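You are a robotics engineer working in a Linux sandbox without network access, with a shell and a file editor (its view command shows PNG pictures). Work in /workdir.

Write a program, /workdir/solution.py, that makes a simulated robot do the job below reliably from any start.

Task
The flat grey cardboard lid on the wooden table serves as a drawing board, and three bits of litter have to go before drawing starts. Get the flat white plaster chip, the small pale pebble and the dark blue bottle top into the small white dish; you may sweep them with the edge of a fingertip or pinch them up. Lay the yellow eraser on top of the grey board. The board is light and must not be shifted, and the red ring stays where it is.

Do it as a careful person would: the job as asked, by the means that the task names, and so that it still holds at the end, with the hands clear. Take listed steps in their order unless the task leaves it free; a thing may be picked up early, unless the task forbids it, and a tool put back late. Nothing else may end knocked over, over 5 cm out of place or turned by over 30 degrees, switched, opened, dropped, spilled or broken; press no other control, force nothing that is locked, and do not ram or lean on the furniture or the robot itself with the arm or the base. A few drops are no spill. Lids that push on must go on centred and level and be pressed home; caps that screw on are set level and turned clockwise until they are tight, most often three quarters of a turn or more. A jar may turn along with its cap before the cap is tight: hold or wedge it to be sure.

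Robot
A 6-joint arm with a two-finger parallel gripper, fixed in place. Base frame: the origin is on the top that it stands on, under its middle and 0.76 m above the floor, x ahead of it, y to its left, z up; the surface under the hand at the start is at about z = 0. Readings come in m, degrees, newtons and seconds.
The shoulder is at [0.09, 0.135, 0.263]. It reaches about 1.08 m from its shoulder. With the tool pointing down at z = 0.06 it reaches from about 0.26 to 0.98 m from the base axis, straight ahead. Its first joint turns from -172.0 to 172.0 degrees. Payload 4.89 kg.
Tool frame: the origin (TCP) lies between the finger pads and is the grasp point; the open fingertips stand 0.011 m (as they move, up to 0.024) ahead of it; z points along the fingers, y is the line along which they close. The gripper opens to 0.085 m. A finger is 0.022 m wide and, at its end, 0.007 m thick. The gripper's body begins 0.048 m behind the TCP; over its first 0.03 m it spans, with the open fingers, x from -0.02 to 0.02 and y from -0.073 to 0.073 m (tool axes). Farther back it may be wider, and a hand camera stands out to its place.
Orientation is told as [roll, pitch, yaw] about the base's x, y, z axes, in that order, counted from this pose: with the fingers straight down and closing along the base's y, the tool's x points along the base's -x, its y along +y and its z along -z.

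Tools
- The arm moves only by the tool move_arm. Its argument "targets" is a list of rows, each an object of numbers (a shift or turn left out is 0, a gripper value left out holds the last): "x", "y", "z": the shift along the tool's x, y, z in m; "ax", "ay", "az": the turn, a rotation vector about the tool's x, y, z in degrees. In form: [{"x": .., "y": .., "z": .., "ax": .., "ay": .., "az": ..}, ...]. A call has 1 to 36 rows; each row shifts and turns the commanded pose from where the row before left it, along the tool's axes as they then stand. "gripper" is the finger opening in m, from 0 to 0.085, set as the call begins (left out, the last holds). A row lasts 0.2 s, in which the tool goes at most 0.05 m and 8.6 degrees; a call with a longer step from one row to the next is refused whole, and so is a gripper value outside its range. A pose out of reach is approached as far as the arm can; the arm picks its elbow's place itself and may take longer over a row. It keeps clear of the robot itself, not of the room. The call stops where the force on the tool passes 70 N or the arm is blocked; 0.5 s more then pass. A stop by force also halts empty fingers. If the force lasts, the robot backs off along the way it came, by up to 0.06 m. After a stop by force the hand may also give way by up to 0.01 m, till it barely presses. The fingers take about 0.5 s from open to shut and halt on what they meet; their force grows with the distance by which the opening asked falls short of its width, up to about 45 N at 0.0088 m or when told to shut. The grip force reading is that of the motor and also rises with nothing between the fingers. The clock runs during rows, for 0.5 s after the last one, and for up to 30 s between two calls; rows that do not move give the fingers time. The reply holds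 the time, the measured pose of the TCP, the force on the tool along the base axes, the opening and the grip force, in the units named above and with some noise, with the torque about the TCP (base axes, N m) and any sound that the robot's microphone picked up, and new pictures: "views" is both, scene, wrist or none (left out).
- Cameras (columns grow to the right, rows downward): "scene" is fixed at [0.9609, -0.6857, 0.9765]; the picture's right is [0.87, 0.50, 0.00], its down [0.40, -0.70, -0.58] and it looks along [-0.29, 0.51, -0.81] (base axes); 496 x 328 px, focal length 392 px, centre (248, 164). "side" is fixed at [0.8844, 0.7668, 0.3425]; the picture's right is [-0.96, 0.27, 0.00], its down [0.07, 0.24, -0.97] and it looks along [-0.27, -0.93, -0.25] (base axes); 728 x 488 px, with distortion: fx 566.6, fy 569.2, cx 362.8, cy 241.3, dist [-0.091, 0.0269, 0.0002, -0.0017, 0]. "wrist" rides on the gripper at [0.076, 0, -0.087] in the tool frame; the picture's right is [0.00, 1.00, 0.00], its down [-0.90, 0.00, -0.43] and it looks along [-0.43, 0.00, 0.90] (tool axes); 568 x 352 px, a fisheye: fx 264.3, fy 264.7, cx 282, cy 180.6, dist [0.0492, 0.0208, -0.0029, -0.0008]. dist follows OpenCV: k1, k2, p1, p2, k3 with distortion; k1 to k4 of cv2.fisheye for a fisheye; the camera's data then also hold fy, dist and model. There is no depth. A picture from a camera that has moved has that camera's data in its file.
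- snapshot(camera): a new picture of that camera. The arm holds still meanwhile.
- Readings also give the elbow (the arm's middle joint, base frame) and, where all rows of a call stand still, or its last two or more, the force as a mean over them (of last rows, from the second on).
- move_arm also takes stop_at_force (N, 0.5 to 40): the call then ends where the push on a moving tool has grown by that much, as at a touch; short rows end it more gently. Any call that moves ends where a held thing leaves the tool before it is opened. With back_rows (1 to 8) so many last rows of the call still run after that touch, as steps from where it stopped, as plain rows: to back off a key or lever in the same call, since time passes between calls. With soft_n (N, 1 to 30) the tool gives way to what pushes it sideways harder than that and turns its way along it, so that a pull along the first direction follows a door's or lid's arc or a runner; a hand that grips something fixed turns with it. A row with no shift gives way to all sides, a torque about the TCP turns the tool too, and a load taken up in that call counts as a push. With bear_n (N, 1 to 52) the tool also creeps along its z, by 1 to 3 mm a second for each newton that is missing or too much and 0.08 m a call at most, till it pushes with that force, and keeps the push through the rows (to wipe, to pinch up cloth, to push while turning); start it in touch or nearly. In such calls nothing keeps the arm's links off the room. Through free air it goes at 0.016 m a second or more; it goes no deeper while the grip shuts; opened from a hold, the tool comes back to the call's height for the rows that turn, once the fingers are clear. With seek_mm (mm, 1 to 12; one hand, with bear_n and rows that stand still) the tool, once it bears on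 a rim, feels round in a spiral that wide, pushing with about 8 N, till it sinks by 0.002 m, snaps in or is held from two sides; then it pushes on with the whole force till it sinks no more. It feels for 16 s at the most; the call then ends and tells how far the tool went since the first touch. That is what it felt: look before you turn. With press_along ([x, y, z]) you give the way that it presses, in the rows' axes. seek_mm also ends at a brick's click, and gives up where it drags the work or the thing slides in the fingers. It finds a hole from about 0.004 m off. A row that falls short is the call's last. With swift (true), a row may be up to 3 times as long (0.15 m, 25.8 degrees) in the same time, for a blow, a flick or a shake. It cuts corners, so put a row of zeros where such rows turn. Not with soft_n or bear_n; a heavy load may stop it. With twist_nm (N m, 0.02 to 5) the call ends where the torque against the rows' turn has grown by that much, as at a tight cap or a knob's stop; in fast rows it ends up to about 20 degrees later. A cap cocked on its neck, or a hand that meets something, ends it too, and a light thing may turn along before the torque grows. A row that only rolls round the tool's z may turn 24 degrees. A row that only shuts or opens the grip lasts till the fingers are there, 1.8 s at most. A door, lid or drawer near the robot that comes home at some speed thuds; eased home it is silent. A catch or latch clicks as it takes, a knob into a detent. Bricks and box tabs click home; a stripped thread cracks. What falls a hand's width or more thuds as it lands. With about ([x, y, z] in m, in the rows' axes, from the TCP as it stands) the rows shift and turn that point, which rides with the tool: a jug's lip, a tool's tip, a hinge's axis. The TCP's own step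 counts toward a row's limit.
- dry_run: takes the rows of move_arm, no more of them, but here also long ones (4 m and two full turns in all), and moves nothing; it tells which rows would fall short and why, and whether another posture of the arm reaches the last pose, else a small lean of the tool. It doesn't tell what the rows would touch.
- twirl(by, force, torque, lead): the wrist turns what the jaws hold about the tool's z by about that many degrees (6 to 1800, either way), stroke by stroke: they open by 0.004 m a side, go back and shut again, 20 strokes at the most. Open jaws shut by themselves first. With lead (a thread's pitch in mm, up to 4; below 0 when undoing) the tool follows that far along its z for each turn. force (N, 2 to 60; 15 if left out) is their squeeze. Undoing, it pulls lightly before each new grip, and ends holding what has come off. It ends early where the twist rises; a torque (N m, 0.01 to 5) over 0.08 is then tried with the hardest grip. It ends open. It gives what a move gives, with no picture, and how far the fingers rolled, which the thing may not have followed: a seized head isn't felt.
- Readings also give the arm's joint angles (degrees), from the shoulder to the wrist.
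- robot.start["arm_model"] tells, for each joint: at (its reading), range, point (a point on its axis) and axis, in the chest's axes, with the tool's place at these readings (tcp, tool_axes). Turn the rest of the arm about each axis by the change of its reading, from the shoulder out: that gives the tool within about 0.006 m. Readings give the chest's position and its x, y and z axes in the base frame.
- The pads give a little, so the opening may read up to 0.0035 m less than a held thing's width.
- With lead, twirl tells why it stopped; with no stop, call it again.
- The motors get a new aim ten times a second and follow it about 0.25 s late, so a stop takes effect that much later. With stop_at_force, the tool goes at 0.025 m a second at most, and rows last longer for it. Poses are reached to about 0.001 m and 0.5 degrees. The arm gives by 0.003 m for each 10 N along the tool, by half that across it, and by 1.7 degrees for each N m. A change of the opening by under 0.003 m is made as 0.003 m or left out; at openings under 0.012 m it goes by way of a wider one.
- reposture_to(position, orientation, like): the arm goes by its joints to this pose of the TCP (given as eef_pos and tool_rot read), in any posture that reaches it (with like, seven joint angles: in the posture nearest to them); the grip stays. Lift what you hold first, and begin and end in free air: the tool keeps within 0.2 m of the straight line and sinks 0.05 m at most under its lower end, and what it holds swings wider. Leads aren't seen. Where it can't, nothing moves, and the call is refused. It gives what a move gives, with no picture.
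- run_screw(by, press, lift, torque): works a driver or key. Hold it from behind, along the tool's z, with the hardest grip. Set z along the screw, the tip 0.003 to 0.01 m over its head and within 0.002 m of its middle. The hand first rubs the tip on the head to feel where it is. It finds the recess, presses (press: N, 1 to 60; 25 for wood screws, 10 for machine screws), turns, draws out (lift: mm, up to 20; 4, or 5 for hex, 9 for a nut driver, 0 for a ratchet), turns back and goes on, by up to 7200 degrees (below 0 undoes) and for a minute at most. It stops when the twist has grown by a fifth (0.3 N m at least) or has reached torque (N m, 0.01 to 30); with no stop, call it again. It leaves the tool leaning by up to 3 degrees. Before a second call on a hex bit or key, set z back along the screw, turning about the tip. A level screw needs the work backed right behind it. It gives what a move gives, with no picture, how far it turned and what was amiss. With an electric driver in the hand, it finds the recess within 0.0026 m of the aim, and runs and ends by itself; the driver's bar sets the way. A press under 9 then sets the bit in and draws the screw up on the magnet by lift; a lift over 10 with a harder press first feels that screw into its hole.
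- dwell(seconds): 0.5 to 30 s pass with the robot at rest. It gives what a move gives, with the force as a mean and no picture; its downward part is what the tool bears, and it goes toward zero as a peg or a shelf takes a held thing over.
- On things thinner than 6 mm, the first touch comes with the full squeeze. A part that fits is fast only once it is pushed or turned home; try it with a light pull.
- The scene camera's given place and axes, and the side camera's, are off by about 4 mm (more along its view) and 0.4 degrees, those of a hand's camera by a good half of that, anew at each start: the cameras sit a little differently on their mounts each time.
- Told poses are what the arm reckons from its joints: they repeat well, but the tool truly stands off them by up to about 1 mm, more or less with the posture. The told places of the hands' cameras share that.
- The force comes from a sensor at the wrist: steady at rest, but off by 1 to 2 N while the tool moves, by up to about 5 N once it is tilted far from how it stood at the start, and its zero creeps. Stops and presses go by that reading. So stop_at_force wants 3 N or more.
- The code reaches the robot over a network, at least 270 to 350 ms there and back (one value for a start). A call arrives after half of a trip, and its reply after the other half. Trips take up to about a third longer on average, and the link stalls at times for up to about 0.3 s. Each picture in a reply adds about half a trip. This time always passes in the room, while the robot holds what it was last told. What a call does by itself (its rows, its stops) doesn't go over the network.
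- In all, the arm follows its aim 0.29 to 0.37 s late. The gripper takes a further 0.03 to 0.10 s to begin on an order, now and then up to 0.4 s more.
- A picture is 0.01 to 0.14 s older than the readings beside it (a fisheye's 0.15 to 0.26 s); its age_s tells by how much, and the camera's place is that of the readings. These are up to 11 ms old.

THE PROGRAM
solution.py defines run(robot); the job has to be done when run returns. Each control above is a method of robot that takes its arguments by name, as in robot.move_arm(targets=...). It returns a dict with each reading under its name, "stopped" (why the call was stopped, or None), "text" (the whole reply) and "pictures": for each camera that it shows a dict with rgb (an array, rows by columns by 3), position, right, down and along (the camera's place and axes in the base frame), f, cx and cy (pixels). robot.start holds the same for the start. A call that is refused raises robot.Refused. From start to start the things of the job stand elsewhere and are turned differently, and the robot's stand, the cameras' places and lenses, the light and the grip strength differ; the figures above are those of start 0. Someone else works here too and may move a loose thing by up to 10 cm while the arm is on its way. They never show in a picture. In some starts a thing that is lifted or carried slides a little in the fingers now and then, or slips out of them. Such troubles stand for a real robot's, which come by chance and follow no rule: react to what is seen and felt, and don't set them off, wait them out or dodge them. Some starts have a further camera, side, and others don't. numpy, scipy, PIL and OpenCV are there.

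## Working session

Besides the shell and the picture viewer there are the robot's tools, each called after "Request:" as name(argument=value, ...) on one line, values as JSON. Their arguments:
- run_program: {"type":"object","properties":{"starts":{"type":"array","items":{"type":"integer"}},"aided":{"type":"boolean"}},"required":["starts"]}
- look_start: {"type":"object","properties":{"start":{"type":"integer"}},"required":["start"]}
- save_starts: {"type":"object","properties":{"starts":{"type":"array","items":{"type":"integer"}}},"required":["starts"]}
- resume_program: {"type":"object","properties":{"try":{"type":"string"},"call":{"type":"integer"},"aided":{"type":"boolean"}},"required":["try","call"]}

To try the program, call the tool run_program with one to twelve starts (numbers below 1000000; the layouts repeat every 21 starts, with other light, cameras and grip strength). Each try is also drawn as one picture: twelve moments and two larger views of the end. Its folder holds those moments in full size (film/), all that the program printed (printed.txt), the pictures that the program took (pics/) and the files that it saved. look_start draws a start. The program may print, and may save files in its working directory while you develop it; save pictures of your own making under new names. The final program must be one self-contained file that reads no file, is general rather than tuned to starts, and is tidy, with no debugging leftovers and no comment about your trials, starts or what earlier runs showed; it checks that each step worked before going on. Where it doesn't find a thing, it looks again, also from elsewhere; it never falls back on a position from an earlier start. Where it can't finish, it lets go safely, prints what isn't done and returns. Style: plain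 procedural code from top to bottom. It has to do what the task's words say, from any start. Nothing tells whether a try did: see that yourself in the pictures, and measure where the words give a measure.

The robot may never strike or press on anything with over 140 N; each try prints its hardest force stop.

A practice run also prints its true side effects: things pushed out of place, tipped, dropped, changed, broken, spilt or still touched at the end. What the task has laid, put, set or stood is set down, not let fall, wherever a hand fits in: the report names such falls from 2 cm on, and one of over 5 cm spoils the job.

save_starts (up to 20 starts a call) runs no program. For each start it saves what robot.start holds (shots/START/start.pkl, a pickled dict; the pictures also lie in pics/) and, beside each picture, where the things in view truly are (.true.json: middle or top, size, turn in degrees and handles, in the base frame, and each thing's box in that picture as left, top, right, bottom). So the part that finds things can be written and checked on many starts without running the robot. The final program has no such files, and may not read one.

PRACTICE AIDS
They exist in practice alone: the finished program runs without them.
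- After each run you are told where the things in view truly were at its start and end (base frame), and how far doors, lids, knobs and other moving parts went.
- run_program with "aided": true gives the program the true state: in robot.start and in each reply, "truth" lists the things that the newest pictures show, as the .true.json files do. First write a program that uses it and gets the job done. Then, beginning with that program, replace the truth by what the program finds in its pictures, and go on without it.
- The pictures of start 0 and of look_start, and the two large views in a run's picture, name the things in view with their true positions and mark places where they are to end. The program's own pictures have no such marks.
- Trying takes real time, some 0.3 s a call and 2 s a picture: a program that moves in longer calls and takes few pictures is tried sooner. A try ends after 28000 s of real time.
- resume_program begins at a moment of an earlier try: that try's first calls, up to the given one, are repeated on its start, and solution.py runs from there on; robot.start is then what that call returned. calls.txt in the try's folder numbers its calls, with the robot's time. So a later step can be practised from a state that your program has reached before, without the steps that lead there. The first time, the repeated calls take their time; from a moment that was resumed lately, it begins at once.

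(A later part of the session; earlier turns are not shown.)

View /workdir/dev/m1.png

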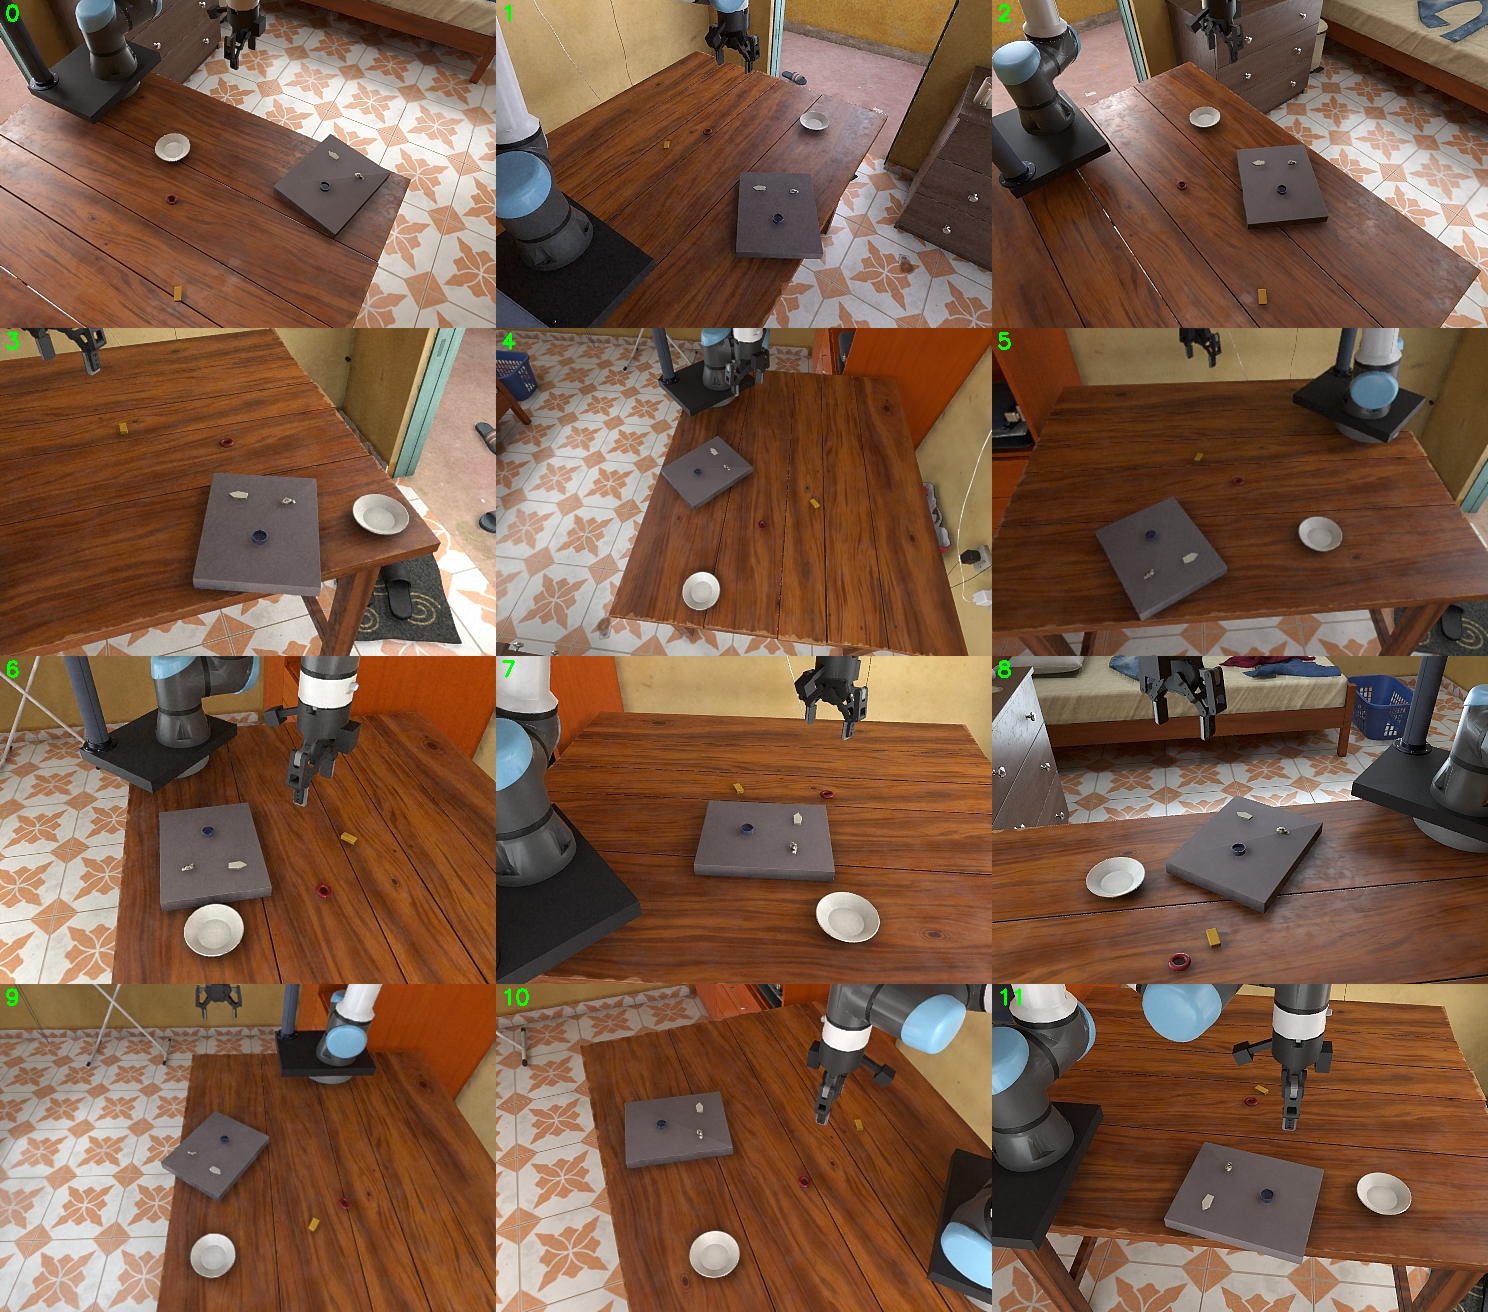

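View /workdir/dev/m2.png

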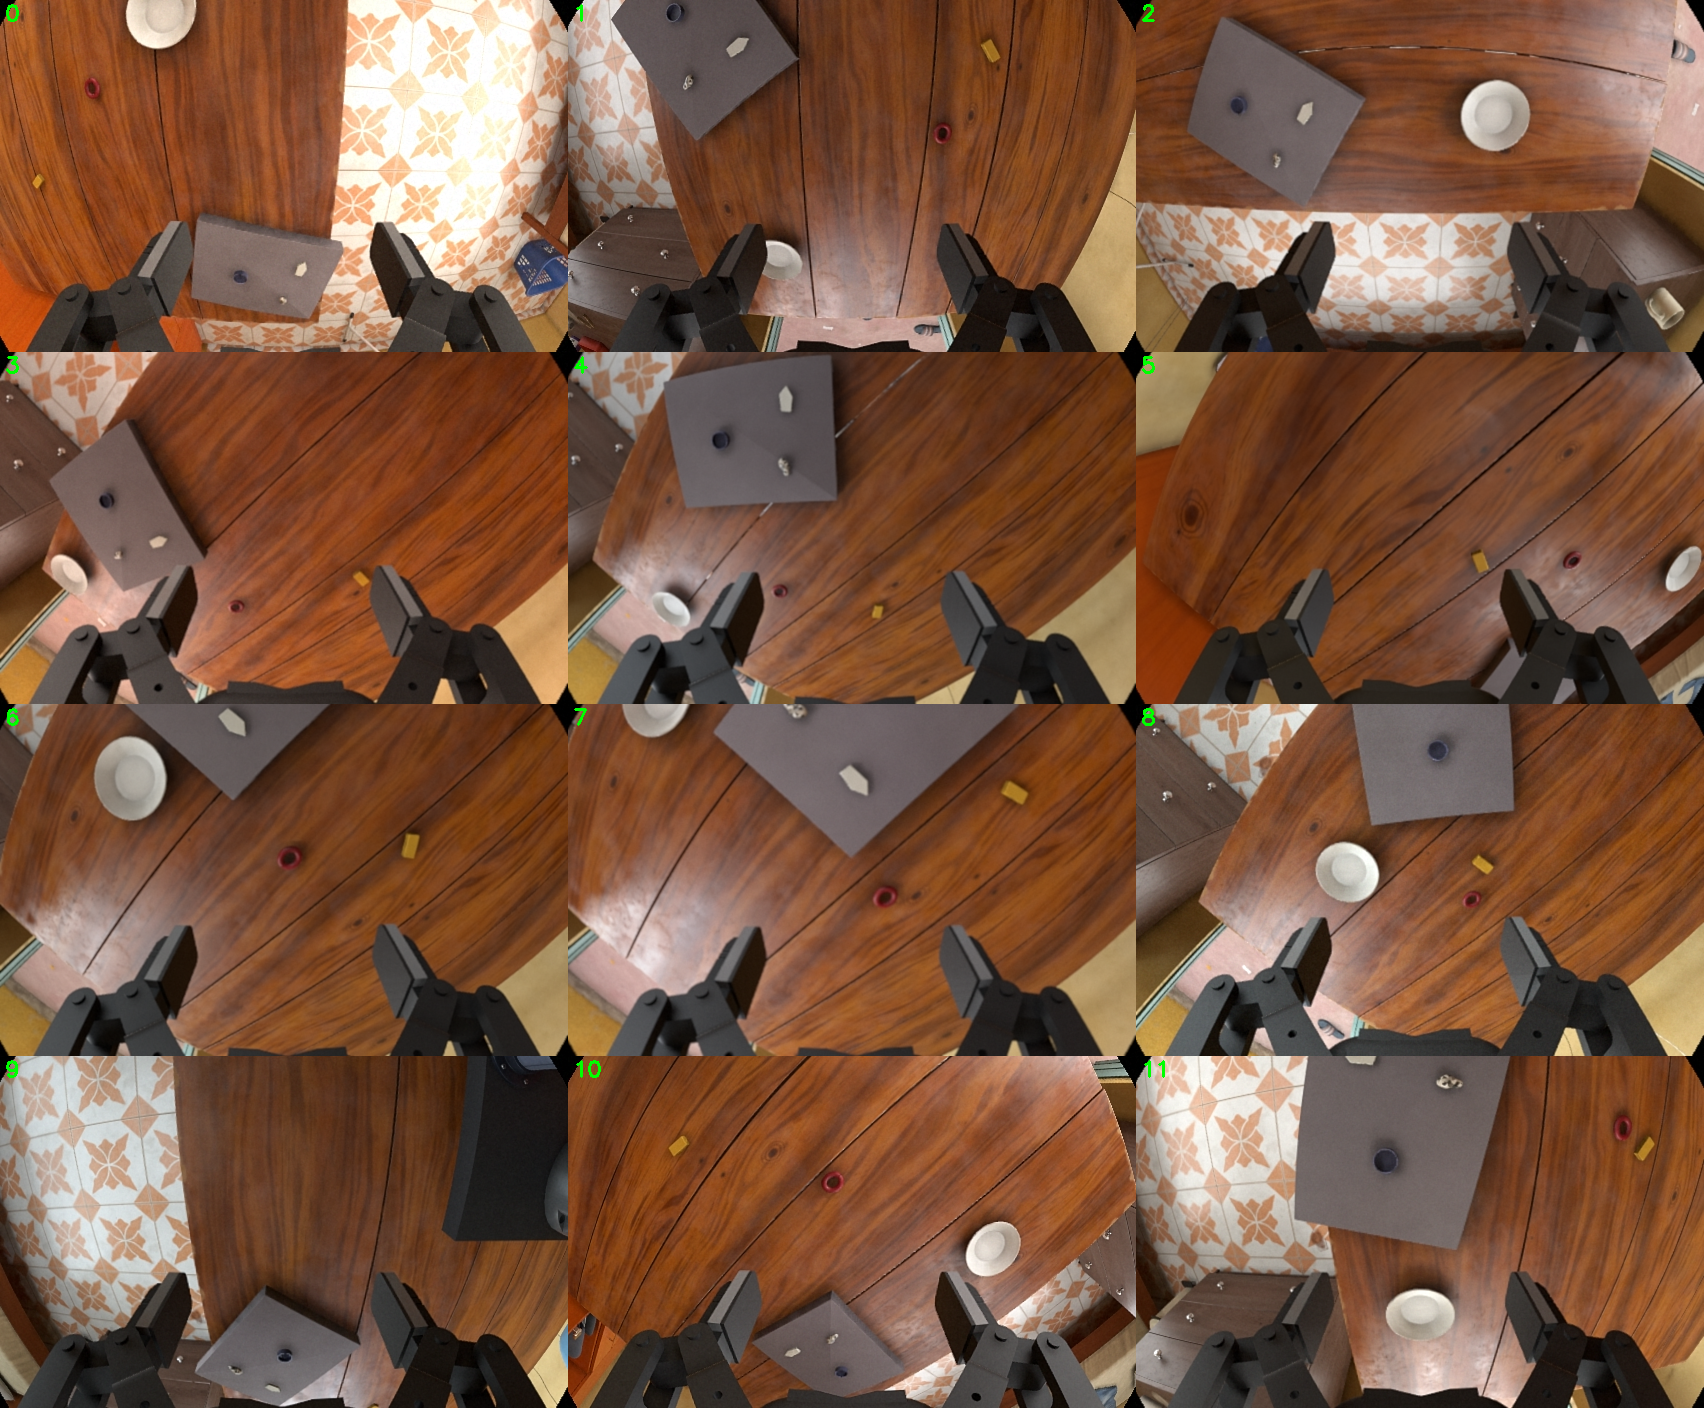

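View /workdir/dev/m3.png

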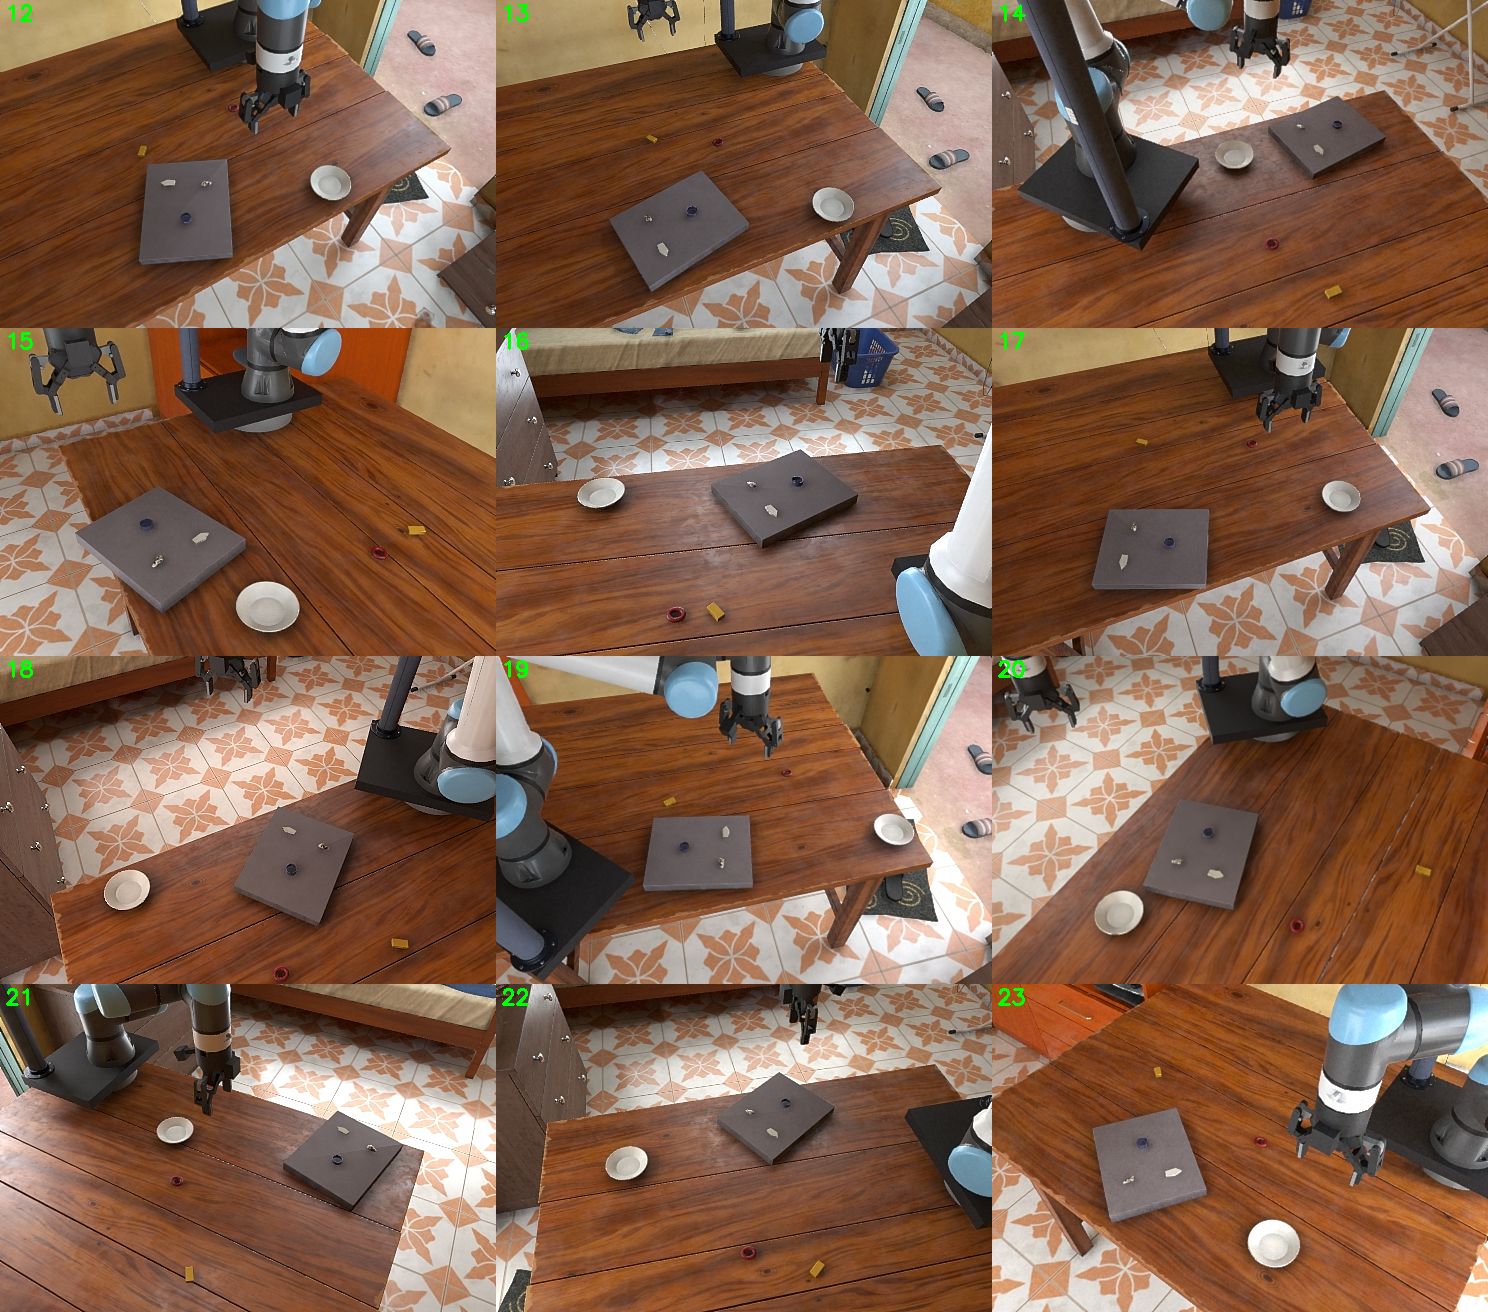

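```bash
cd /workdir; cat > dev/base.py <<'E'
import numpy as np, cv2, pickle
from scipy.spatial.transform import Rotation as Rot
DOWN = np.diag([-1.0, 1.0, -1.0])
S = {}
def note(r):
    S['r'] = r
    for t in r.get('truth', []) or []:
        S.setdefault('T', {})[t['name']] = t
    return r
def pose():
    r = S['r']
    return np.array(r['eef_pos']), Rot.from_euler('xyz', r['tool_rot'], degrees=True).as_matrix() @ DOWN
def upright(yaw):
    return Rot.from_euler('z', yaw, degrees=True).as_matrix() @ DOWN
def rows_to(p1, R1, step=0.04, turn=8.0):
    p0, R0 = pose()
    rv = Rot.from_matrix(R0.T @ R1).as_rotvec(degrees=True)
    n = int(max(1, np.ceil(np.linalg.norm(p1 - p0) / step), np.ceil(np.linalg.norm(rv) / turn)))
    rows = []
    for k in range(n):
        Rk = R0 @ Rot.from_rotvec(rv * k / n, degrees=True).as_matrix()
        d = Rk.T @ (p1 - p0) / n
        rows.append(dict(zip(('x', 'y', 'z', 'ax', 'ay', 'az'), map(float, [*d, *(rv / n)]))))
    return rows
def go(robot, p, yaw, step=0.04, **kw):
    rows = rows_to(np.array(p, float), upright(yaw), step)
    while rows:
        k = dict(kw)
        if len(rows) > 36: k.pop('views', None)
        r = note(robot.move_arm(targets=rows[:36], **k)); rows = rows[36:]
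        if r['stopped']: break
    print('go', np.round(p, 4), round(yaw, 1), kw, '->', r['eef_pos'], r['tool_rot'], 'F', r['wrist_force'], 'w', r['grip_width'], r['gripper_force'], r['stopped'], 't', r['time'])
    return r
def grip(robot, w, n=1, **kw):
    r = note(robot.move_arm(targets=[{}] * n, gripper=w, **kw))
    print('grip', w, '->', r['eef_pos'], 'F', r['wrist_force'], 'w', r['grip_width'], r['gripper_force'], r['stopped'], 't', r['time'])
    return r
def tip(w):
    return 0.011 + np.sqrt(0.0575**2 - (0.037 - (0.085 - w) / 2)**2) - 0.044
def near(a, ref, per=180):
    return ref + (a - ref + per / 2) % per - per / 2
E
cat dev/base.py > solution.py; cat >> solution.py <<'E'
def run(robot):
    note(robot.start)
    print(robot.start.keys()); print(robot.start['truth'])
    T = S['T']
    b = np.array(T['shoe box lid']['centre'])
    rad = np.degrees(np.arctan2(b[1], b[0]))
    go(robot, [b[0], b[1], 0.2], rad, views='wrist')
    print(S['r']['text'])
    go(robot, [b[0], b[1], 0.12], rad, views='wrist')
    # touch the board with several openings
    c = np.array(T['bottle top']['centre']); q = b + (c - b) * 2.3
    for w in (0.0, 0.02, 0.04, 0.06):
        go(robot, [q[0], q[1], 0.028 + tip(w) + 0.008], rad, gripper=w)
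        go(robot, [q[0], q[1], 0.028 + tip(w) - 0.006], rad, step=0.001, stop_at_force=3)
        print(S['r']['text'])
        print('tip z', S['r']['eef_pos'][2] - tip(w))
        r = note(robot.dwell(seconds=0.5)); print(r['eef_pos'], r['wrist_force'])
        go(robot, [q[0], q[1], 0.07], rad)
    d = np.array(T['trinket dish']['centre'])
    rd = np.degrees(np.arctan2(d[1], d[0]))
    go(robot, [q[0], q[1], 0.12], rad, gripper=0.085)
    go(robot, [d[0], d[1], 0.12], rd, views='wrist')
    go(robot, [d[0], d[1], 0.075], rd, views='wrist')
    go(robot, [d[0], d[1], 0.075], rd, views='wrist', gripper=0.0)
    for w in (0.0, 0.03, 0.04, 0.05, 0.06, 0.07):
        go(robot, [d[0], d[1], 0.024 + tip(w)], rd, gripper=w)
        go(robot, [d[0], d[1], -0.002 + tip(w)], rd, step=0.001, stop_at_force=3)
        print('dish', w, 'tip z', S['r']['eef_pos'][2] - tip(S['r']['grip_width']))
        go(robot, [d[0], d[1], 0.03 + tip(w)], rd)
    go(robot, [d[0], d[1], 0.12], rd)
    for name, w, off in (('plaster chip', 0.019, (0.016, 0)), ('pebble', 0.016, (-0.014, 0.012)), ('bottle top', 0.028, (-0.01, -0.016))):
        c = np.array(T[name]['centre']); yaw = near(T[name]['yaw'] + 90, rad)
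        go(robot, [c[0], c[1], 0.12], yaw, gripper=0.085, views='wrist')
        go(robot, [c[0], c[1], 0.075], yaw, gripper=w + 0.024, views='wrist')
        go(robot, [c[0], c[1], 0.028 + tip(w) + 0.001], yaw, step=0.01, views='wrist')
        grip(robot, w - 0.005, views='wrist')
        go(robot, [c[0], c[1], 0.08], yaw, step=0.01, views='wrist')
        go(robot, [d[0] + off[0], d[1] + off[1], 0.08], rd + 90, views='wrist')
        go(robot, [d[0] + off[0], d[1] + off[1], 0.045], rd + 90, step=0.01)
        go(robot, [d[0] + off[0], d[1] + off[1], 0.025], rd + 90, step=0.001, stop_at_force=3)
        grip(robot, w + 0.007, views='wrist')
        go(robot, [d[0] + off[0], d[1] + off[1], 0.08], rd + 90, step=0.01, views='wrist')
    go(robot, [d[0], d[1], 0.10], rd, gripper=0.085, views='both')
E
```

```text
(no output)
```

Request:
run_program(starts=[2], aided=true)

```text
start 2: the program ran to its end; ended at 167 s after 72 calls; force stops 0; side effects: none; picture: runs/003_start2/film.png
truly, at the start (base frame, m): plaster chip middle [0.477, -0.516, 0.031], turned 56.0 degrees; trinket dish middle [0.487, -0.229, 0.012], turned 100.0 degrees; pebble middle [0.555, -0.583, 0.032], turned 56.0 degrees; bottle top middle [0.457, -0.636, 0.034], turned 56.0 degrees; eraser middle [0.217, -0.812, 0.005], turned -40.0 degrees; shoe box lid middle [0.479, -0.603, 0.014], turned 56.0 degrees; curtain ring middle [0.26, -0.417, 0.005], turned 90.0 degrees
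truly, at the end (base frame, m): plaster chip middle [0.499, -0.226, 0.011], turned 152.0 degrees; trinket dish middle [0.485, -0.227, 0.012], turned 100.0 degrees; pebble middle [0.473, -0.214, 0.012], turned 152.0 degrees; bottle top middle [0.477, -0.246, 0.022], turned 155.0 degrees; eraser middle [0.217, -0.812, 0.005], turned -40.0 degrees; shoe box lid middle [0.481, -0.599, 0.014], turned 56.0 degrees; curtain ring middle [0.26, -0.417, 0.005], turned 90.0 degrees
[0.0, 0.8, -0.1] w 0.0151 21.8 None t 122.6
go [ 0.473 -0.217  0.08 ] 64.8 {'views': 'wrist'} -> [0.4743, -0.217, 0.0799] [0.5, 0.3, 64.5] F [0.1, 0.1, -0.8] w 0.0151 21.9 None t 126.5
go [ 0.473 -0.217  0.045] 64.8 {} -> [0.4729, -0.2169, 0.0448] [-0.4, 0.0, 64.9] F [-0.2, 0.5, 0.0] w 0.0151 21.8 None t 128.6
go [ 0.473 -0.217  0.025] 64.8 {'stop_at_force': 3} -> [0.474, -0.2176, 0.0352] [0.1, -0.2, 64.9] F [0.8, -1.3, 2.1] w 0.0151 21.9 stopped in row 14: the force on the tool changed by as much as was asked; the commanded pose now lies on the row's line, as far along as the tool got t 132.2
grip 0.023 -> [0.4737, -0.2172, 0.0356] F [-0.4, -0.2, 4.5] w 0.0227 0.2 None t 133.6
go [ 0.473 -0.217  0.08 ] 64.8 {'views': 'wrist'} -> [0.4728, -0.2165, 0.0789] [0.2, 0.3, 64.9] F [0.0, 0.9, -0.5] w 0.0227 0.0 None t 135.9
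go [ 0.454 -0.643  0.12 ] -102.0 {'gripper': 0.085, 'views': 'wrist'} -> [0.4528, -0.6435, 0.1201] [0.2, 0.3, -102.4] F [0.7, 0.8, -0.3] w 0.0853 0.1 None t 141.3
go [ 0.454 -0.643  0.075] -102.0 {'gripper': 0.052000000000000005, 'views': 'wrist'} -> [0.4539, -0.6428, 0.0742] [0.0, -0.2, -101.8] F [0.1, 0.2, -0.2] w 0.0524 0.0 None t 142.9
go [ 0.454  -0.643   0.0529] -102.0 {'views': 'wrist'} -> [0.4538, -0.6432, 0.0532] [0.0, -0.2, -101.8] F [0.4, -0.4, -0.1] w 0.0524 0.0 None t 144.7
grip 0.023 -> [0.4538, -0.6432, 0.0535] F [0.3, -0.3, 0.2] w 0.0275 24.2 None t 146.6
go [ 0.454 -0.643  0.08 ] -102.0 {'views': 'wrist'} -> [0.4548, -0.643, 0.0799] [-0.1, 0.3, -102.2] F [-0.3, -0.3, -0.7] w 0.0275 24.3 None t 148.4
go [ 0.477 -0.245  0.08 ] 64.8 {'views': 'wrist'} -> [0.4768, -0.2453, 0.0789] [-0.2, 0.0, 64.8] F [-0.1, 1.0, 0.5] w 0.0275 24.0 None t 153.9
go [ 0.477 -0.245  0.045] 64.8 {} -> [0.4764, -0.2454, 0.0451] [-0.2, 0.0, 64.7] F [0.3, 0.5, -0.2] w 0.0275 24.2 None t 156.1
go [ 0.477 -0.245  0.025] 64.8 {'stop_at_force': 3} -> [0.4769, -0.2451, 0.0369] [0.3, -0.2, 64.7] F [0.0, 1.1, 1.7] w 0.0275 24.5 stopped in row 11: the force on the tool changed by as much as was asked; the commanded pose now lies on the row's line, as far along as the tool got t 159.2
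grip 0.035 -> [0.4769, -0.2451, 0.0368] F [-0.1, 0.3, 0.3] w 0.0356 0.0 None t 160.6
go [ 0.477 -0.245  0.08 ] 64.8 {'views': 'wrist'} -> [0.4771, -0.2449, 0.0801] [0.1, -0.1, 65.2] F [0.1, 0.3, 0.7] w 0.0356 0.1 None t 162.8
go [ 0.487 -0.229  0.1  ] -25.2 {'gripper': 0.085, 'views': 'both'} -> [0.487, -0.2288, 0.1004] [-0.4, 0.0, -25.4] F [-0.3, 0.3, -0.7] w 0.0853 0.0 None t 166.4
```

```bash
cd /workdir; ls runs runs/*/ runs/*/pics | head -90; head -c 12000 runs/003_start2/printed.txt | cut -c1-260
```

```text
runs:
003_start2

runs/003_start2/:
calls.txt
film
film.png
pics
printed.txt
solution.py

runs/003_start2/pics:
000_scene.json
000_scene.png
000_side.json
000_side.png
000_wrist.json
000_wrist.png
001_wrist.json
001_wrist.png
002_wrist.json
002_wrist.png
025_wrist.json
025_wrist.png
027_wrist.json
027_wrist.png
028_wrist.json
028_wrist.png
055_wrist.json
055_wrist.png
057_wrist.json
057_wrist.png
058_wrist.json
058_wrist.png
059_wrist.json
059_wrist.png
061_wrist.json
061_wrist.png
062_wrist.json
062_wrist.png
067_wrist.json
067_wrist.png
068_wrist.json
068_wrist.png
069_wrist.json
069_wrist.png
071_wrist.json
071_wrist.png
072_wrist.json
072_wrist.png
073_wrist.json
073_wrist.png
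074_wrist.json
074_wrist.png
076_wrist.json
076_wrist.png
080_wrist.json
080_wrist.png
081_wrist.json
081_wrist.png
082_wrist.json
082_wrist.png
084_wrist.json
084_wrist.png
085_wrist.json
085_wrist.png
086_wrist.json
086_wrist.png
087_wrist.json
087_wrist.png
088_wrist.json
088_wrist.png
092_wrist.json
092_wrist.png
093_wrist.json
093_wrist.png
095_scene.json
095_scene.png
095_wrist.json
095_wrist.png
dict_keys(['stopped', 'text', 'time', 'eef_pos', 'tool_rot', 'wrist_force', 'moment', 'grip_width', 'gripper_force', 'joint angles', 'elbow', 'chest position', 'chest axes', 'truth', 'pictures', 'arm_model'])
[{'name': 'plaster chip', 'centre': [0.477, -0.516, 0.031], 'size': [0.019, 0.039, 0.005], 'yaw': 56.0, 'tilt': 0, 'foot_top_z': [0.028, 0.033]}, {'name': 'trinket dish', 'centre': [0.487, -0.229, 0.012], 'size': [0.11, 0.11, 0.024], 'yaw': 100.0, 'tilt': 0, '
go [ 0.479 -0.603  0.2  ] -51.5 {'views': 'wrist'} -> [0.4791, -0.6028, 0.1995] [0.2, 0.3, -51.6] F [0.7, 0.7, 0.0] w 0.0853 0.0 None t 2.5
time: 2.5
eef_pos: [0.4791, -0.6028, 0.1995]
tool_rot: [0.2, 0.3, -51.6]
wrist_force: [0.7, 0.7, 0.0]
moment: [-0.11, 0.1, 0.0]
grip_width: 0.0853
gripper_force: 0.0
joint angles: [-65.7, 38.2, 0.0, 75.0, 112.9, 89.8, -14.1]
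elbow: [0.1739, -0.237, 0.5971]
joints allow a turn about the tool's z of: [190.0, -160.0]
chest position: [-0.0001, -0.0, 0.2631]
chest axes: [[1.0, -0.0001, 0.0], [0.0001, 1.0, 0.0], [0.0, 0.0, 1.0]]
go [ 0.479 -0.603  0.12 ] -51.5 {'views': 'wrist'} -> [0.4795, -0.6043, 0.121] [-0.2, -0.4, -51.5] F [0.2, 0.7, 0.6] w 0.0853 0.0 None t 4.1
go [ 0.4284 -0.6789  0.0602] -51.5 {'gripper': 0.0} -> [0.4278, -0.6779, 0.0597] [0.2, 0.3, -51.4] F [0.6, 0.6, 0.3] w 0.0 33.5 None t 5.9
go [ 0.4284 -0.6789  0.0462] -51.5 {'stop_at_force': 3} -> [0.4286, -0.6787, 0.0518] [0.1, 0.2, -51.5] F [0.7, 0.1, 1.2] w 0.0 33.9 stopped in row 11: the force on the tool changed by as much as was asked; the commanded pose now lies on the row's line, as far 
time: 9.1
eef_pos: [0.4286, -0.6787, 0.0518]
tool_rot: [0.1, 0.2, -51.5]
wrist_force: [0.7, 0.1, 1.2]
moment: [-0.06, 0.09, 0.02]
grip_width: 0.0
gripper_force: 33.9
joint angles: [-71.5, 53.1, 0.0, 71.7, 124.6, 90.0, -20.0]
elbow: [0.1751, -0.3199, 0.518]
joints allow a turn about the tool's z of: [190.0, -150.0]
chest position: [-0.0001, -0.0, 0.2631]
chest axes: [[1.0, 0.0, 0.0], [0.0, 1.0, 0.0], [0.0, 0.0, 1.0]]
stopped in row 11: the force on the tool changed by as much as was asked; the commanded pose now lies on the row's line, as far along as the tool got
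tip z 0.027563647914983253
[0.4286, -0.6787, 0.0518] [0.6, 0.2, 0.4]
go [ 0.4284 -0.6789  0.07  ] -51.5 {} -> [0.4284, -0.6789, 0.0698] [-0.3, -0.4, -51.5] F [0.6, 0.6, -0.2] w 0.0 33.6 None t 11.8
go [ 0.4284 -0.6789  0.0603] -51.5 {'gripper': 0.02} -> [0.4284, -0.6796, 0.0605] [0.1, 0.2, -51.5] F [0.1, -0.1, 0.0] w 0.02 0.1 None t 13.0
go [ 0.4284 -0.6789  0.0463] -51.5 {'stop_at_force': 3} -> [0.4284, -0.6795, 0.052] [0.1, 0.2, -51.5] F [0.4, 1.0, 0.9] w 0.02 0.0 stopped in row 12: the force on the tool changed by as much as was asked; the commanded pose now lies on the row's line, as far a
time: 16.4
eef_pos: [0.4284, -0.6795, 0.052]
tool_rot: [0.1, 0.2, -51.5]
wrist_force: [0.4, 1.0, 0.9]
moment: [-0.15, 0.06, 0.03]
grip_width: 0.02
gripper_force: 0.0
joint angles: [-71.5, 53.1, 0.0, 71.6, 124.5, 90.0, -20.0]
elbow: [0.1742, -0.3201, 0.5181]
joints allow a turn about the tool's z of: [190.0, -150.0]
chest position: [-0.0001, -0.0, 0.2631]
chest axes: [[1.0, 0.0, 0.0], [0.0, 1.0, 0.0], [0.0, 0.0, 1.0]]
stopped in row 12: the force on the tool changed by as much as was asked; the commanded pose now lies on the row's line, as far along as the tool got
tip z 0.027676357408133935
[0.4284, -0.6795, 0.0521] [0.2, 0.5, 1.0]
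go [ 0.4284 -0.6789  0.07  ] -51.5 {} -> [0.4284, -0.6779, 0.0701] [-0.3, -0.4, -51.5] F [-0.1, 0.3, 0.0] w 0.02 0.1 None t 19.2
go [ 0.4284 -0.6789  0.0586] -51.5 {'gripper': 0.04} -> [0.4286, -0.6794, 0.0585] [0.2, 0.2, -52.0] F [0.5, 0.6, 0.8] w 0.04 0.0 None t 21.2
go [ 0.4284 -0.6789  0.0446] -51.5 {'stop_at_force': 3} -> [0.4287, -0.6798, 0.0506] [0.2, 0.2, -51.5] F [0.6, 0.0, 1.6] w 0.04 0.0 stopped in row 12: the force on the tool changed by as much as was asked; the commanded pose now lies on the row's line, as far 
time: 24.4
eef_pos: [0.4287, -0.6798, 0.0506]
tool_rot: [0.2, 0.2, -51.5]
wrist_force: [0.6, 0.0, 1.6]
moment: [-0.04, 0.09, 0.02]
grip_width: 0.04
gripper_force: 0.0
joint angles: [-71.5, 53.3, 0.0, 71.5, 124.6, 89.9, -20.1]
elbow: [0.1749, -0.3212, 0.5171]
joints allow a turn about the tool's z of: [190.0, -150.0]
chest position: [-0.0001, -0.0, 0.2631]
chest axes: [[1.0, 0.0, 0.0], [0.0, 1.0, 0.0], [0.0, 0.0, 1.0]]
stopped in row 12: the force on the tool changed by as much as was asked; the commanded pose now lies on the row's line, as far along as the tool got
tip z 0.027958289027025775
[0.4287, -0.6798, 0.0507] [0.5, 0.0, 0.8]
go [ 0.4284 -0.6789  0.07  ] -51.5 {} -> [0.4279, -0.678, 0.07] [-0.2, -0.4, -51.5] F [-0.4, 0.5, -0.1] w 0.04 0.1 None t 27.0
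go [ 0.4284 -0.6789  0.055 ] -51.5 {'gripper': 0.06} -> [0.4291, -0.6797, 0.0562] [0.3, 0.3, -51.4] F [-0.3, -0.4, 2.8] w 0.0605 0.5 None t 28.8
go [ 0.4284 -0.6789  0.041 ] -51.5 {'stop_at_force': 3} -> [0.4276, -0.6787, 0.0472] [-0.3, 0.2, -51.5] F [1.1, 1.0, 0.8] w 0.0599 0.5 stopped in row 12: the force on the tool changed by as much as was asked; the commanded pose now lies on the row's line, as f
time: 32.2
eef_pos: [0.4276, -0.6787, 0.0472]
tool_rot: [-0.3, 0.2, -51.5]
wrist_force: [1.1, 1.0, 0.8]
moment: [-0.1, 0.11, 0.01]
grip_width: 0.0599
gripper_force: 0.5
joint angles: [-71.4, 53.4, 0.0, 72.0, 125.4, 90.3, -20.0]
elbow: [0.1751, -0.3211, 0.516]
joints allow a turn about the tool's z of: [190.0, -150.0]
chest position: [-0.0001, -0.0, 0.2631]
chest axes: [[1.0, 0.0, 0.0], [0.0, 1.0, 0.0], [0.0, 0.0, 1.0]]
stopped in row 12: the force on the tool changed by as much as was asked; the commanded pose now lies on the row's line, as far along as the tool got
tip z 0.028180772785440185
[0.4277, -0.6786, 0.0473] [0.5, 0.6, 0.9]
go [ 0.4284 -0.6789  0.07  ] -51.5 {} -> [0.4285, -0.6788, 0.0697] [0.3, -0.3, -52.0] F [0.5, 0.5, 0.7] w 0.0599 0.0 None t 34.8
go [ 0.4284 -0.6789  0.12  ] -51.5 {'gripper': 0.085} -> [0.4281, -0.6789, 0.1198] [-0.3, 0.2, -51.4] F [0.3, 0.3, -0.3] w 0.0848 0.0 None t 36.3
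go [ 0.487 -0.229  0.12 ] -25.2 {'views': 'wrist'} -> [0.4864, -0.2283, 0.1206] [0.1, -0.2, -25.1] F [0.5, 0.2, 0.3] w 0.0848 0.1 None t 39.9
go [ 0.487 -0.229  0.075] -25.2 {'views': 'wrist'} -> [0.4873, -0.2292, 0.0747] [0.2, -0.2, -25.0] F [-0.3, 0.2, -0.1] w 0.0848 0.1 None t 41.5
go [ 0.487 -0.229  0.075] -25.2 {'views': 'wrist', 'gripper': 0.0} -> [0.4873, -0.2294, 0.0749] [-0.2, 0.4, -25.4] F [0.4, 0.4, 0.0] w 0.0 34.1 None t 43.6
go [ 0.487  -0.229   0.0482] -25.2 {'gripper': 0.0} -> [0.4863, -0.2286, 0.0491] [0.1, -0.2, -25.4] F [-0.8, 0.0, 0.3] w 0.0 33.4 None t 45.0
go [ 0.487  -0.229   0.0222] -25.2 {'stop_at_force': 3} -> [0.4864, -0.2289, 0.0319] [0.1, -0.2, -24.9] F [-0.8, 0.3, 0.7] w 0.0 33.6 stopped in row 19: the force on the tool changed by as much as was asked; the commanded pose now lies on the row's line, as fa
dish 0.0 tip z 0.0076636479149832515
go [ 0.487  -0.229   0.0542] -25.2 {} -> [0.4872, -0.2294, 0.0544] [-0.2, 0.4, -25.4] F [0.5, 0.1, -0.3] w 0.0 34.0 None t 51.3
go [ 0.487  -0.229   0.0477] -25.2 {'gripper': 0.03} -> [0.4874, -0.2282, 0.0474] [0.1, -0.2, -24.9] F [-0.2, 0.4, 0.2] w 0.03 0.0 None t 53.2
go [ 0.487  -0.229   0.0217] -25.2 {'stop_at_force': 3} -> [0.4875, -0.2281, 0.0316] [0.1, -0.2, -24.9] F [0.2, 0.4, 1.2] w 0.03 0.1 stopped in row 18: the force on the tool changed by as much as was asked; the commanded pose now lies on the row's line, as far
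dish 0.03 tip z 0.007890212484968698
go [ 0.487  -0.229   0.0537] -25.2 {} -> [0.4873, -0.2295, 0.0539] [0.3, 0.2, -25.4] F [0.3, 0.2, -0.6] w 0.03 0.0 None t 59.1
go [ 0.487  -0.229   0.0466] -25.2 {'gripper': 0.04} -> [0.4862, -0.2287, 0.0461] [-0.2, -0.1, -25.4] F [0.5, 0.0, 0.1] w 0.04 0.0 None t 60.4
go [ 0.487  -0.229   0.0206] -25.2 {'stop_at_force': 3} -> [0.4862, -0.2291, 0.0307] [-0.2, -0.1, -25.4] F [0.4, 1.0, 0.6] w 0.04 0.1 stopped in row 18: the force on the tool changed by as much as was asked; the commanded pose now lies on the row's line, as fa
dish 0.04 tip z 0.008058289027025777
go [ 0.487  -0.229   0.0526] -25.2 {} -> [0.4875, -0.2287, 0.0525] [-0.1, 0.3, -24.9] F [0.7, 0.9, -0.9] w 0.04 0.1 None t 66.3
go [ 0.487  -0.229   0.0451] -25.2 {'gripper': 0.05} -> [0.4867, -0.2294, 0.0451] [0.1, -0.2, -25.4] F [0.4, 0.6, 0.3] w 0.05 0.1 None t 68.1
go [ 0.487  -0.229   0.0191] -25.2 {'stop_at_force': 3} -> [0.4869, -0.2294, 0.0291] [0.1, -0.2, -24.9] F [0.1, 1.0, 0.5] w 0.05 0.1 stopped in row 19: the force on the tool changed by as much as was asked; the commanded pose now lies on the row's line, as far
dish 0.05 tip z 0.008007486654805912
go [ 0.487  -0.229   0.0511] -25.2 {} -> [0.4871, -0.2292, 0.0509] [0.3, 0.3, -25.4] F [-0.1, 0.8, -0.7] w 0.05 0.1 None t 74.0
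go [ 0.487 -0.229  0.043] -25.2 {'gripper': 0.06} -> [0.4867, -0.2292, 0.0436] [-0.4, 0.0, -24.9] F [0.2, -0.4, -0.2] w 0.0599 0.1 None t 75.3
go [ 0.487 -0.229  0.017] -25.2 {'stop_at_force': 3} -> [0.4867, -0.2292, 0.0324] [-0.4, -0.1, -24.9] F [0.5, 0.9, 0.9] w 0.0599 0.1 stopped in row 13: the force on the tool changed by as much as was asked; the commanded pose now lies on the row's line, as far
dish 0.06 tip z 0.013357253147052273
go [ 0.487 -0.229  0.049] -25.2 {} -> [0.4872, -0.2289, 0.0484] [0.1, -0.2, -25.4] F [0.0, -0.1, -0.4] w 0.0599 0.1 None t 80.2
go [ 0.487  -0.229   0.0404] -25.2 {'gripper': 0.07} -> [0.4866, -0.2287, 0.0411] [0.3, 0.3, -25.4] F [0.1, 0.7, 0.0] w 0.0699 0.1 None t 82.2
go [ 0.487  -0.229   0.0144] -25.2 {'stop_at_force': 3} -> [0.4868, -0.2287, 0.0332] [0.3, 0.3, -25.4] F [0.4, 0.0, 0.5] w 0.0699 0.1 stopped in row 10: the force on the tool changed by as much as was asked; the commanded pose now lies on the row's line, as fa
dish 0.07 tip z 0.01681429862804417
go [ 0.487  -0.229   0.0464] -25.2 {} -> [0.4867, -0.2289, 0.0467] [-0.3, -0.1, -25.0] F [0.3, 0.8, -0.6] w 0.0699 0.0 None t 86.4
go [ 0.487 -0.229  0.12 ] -25.2 {} -> [0.4871, -0.2289, 0.1198] [0.1, -0.2, -25.0] F [0.1, -0.1, -0.6] w 0.0699 0.1 None t 87.9
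go [ 0.479 -0.512  0.12 ] -34.0 {'gripper': 0.085, 'views': 'wrist'} -> [0.478, -0.5128, 0.1196] [0.0, 0.1, -34.2] F [-0.1, 1.2, -0.5] w 0.0848 0.0 None t 90.6
go [ 0.479 -0.512  0.075] -34.0 {'gripper': 0.043, 'views': 'wrist'} -> [0.4795, -0.5111, 0.0752] [-0.1, 0.1, -34.1] F [0.5, 0.7, 0.1] w 0.0429 0.1 None t 92.3
go [ 0.479  -0.512   0.0534] -34.0 {'views': 'wrist'} -> [0.4793, -0.5118, 0.0529] [-0.1, 0.1, -34.1] F [0.5, 0.3, 0.8] w 0.0429 0.0 None t 94.1
grip 0.013999999999999999 -> [0.4794, -0.5117, 0.0532] F [0.2, 0.3, 0.4] w 0.0189 24.0 None t 96.4
go [ 0.479 -0.512  0.08 ] -34.0 {'views': 'wrist'} -> [0.4786, -0.5123, 0.0798] [0.4, 0.1, -34.1] F [-0.5, 0.9, -0.3] w 0.0189 24.0 None t 98.2
go [ 0.503 -0.229  0.08 ] 64.8 {'views': 'wrist'} -> [0.5034, -0.229, 0.0788] [-0.3, 0.2, 64.5] F [-0.8, -0.5, 0.0] w 0.0189 24.8 None t 102.0
go [ 0.503 -0.229  0.045] 64.8 {} -> [0.5034, -0.2292, 0.0447] [0.1, 0.1, 65.0] F [0.7, 0.2, -0.8] w 0.0189 23.6 None t 104.3
go [ 0.
```

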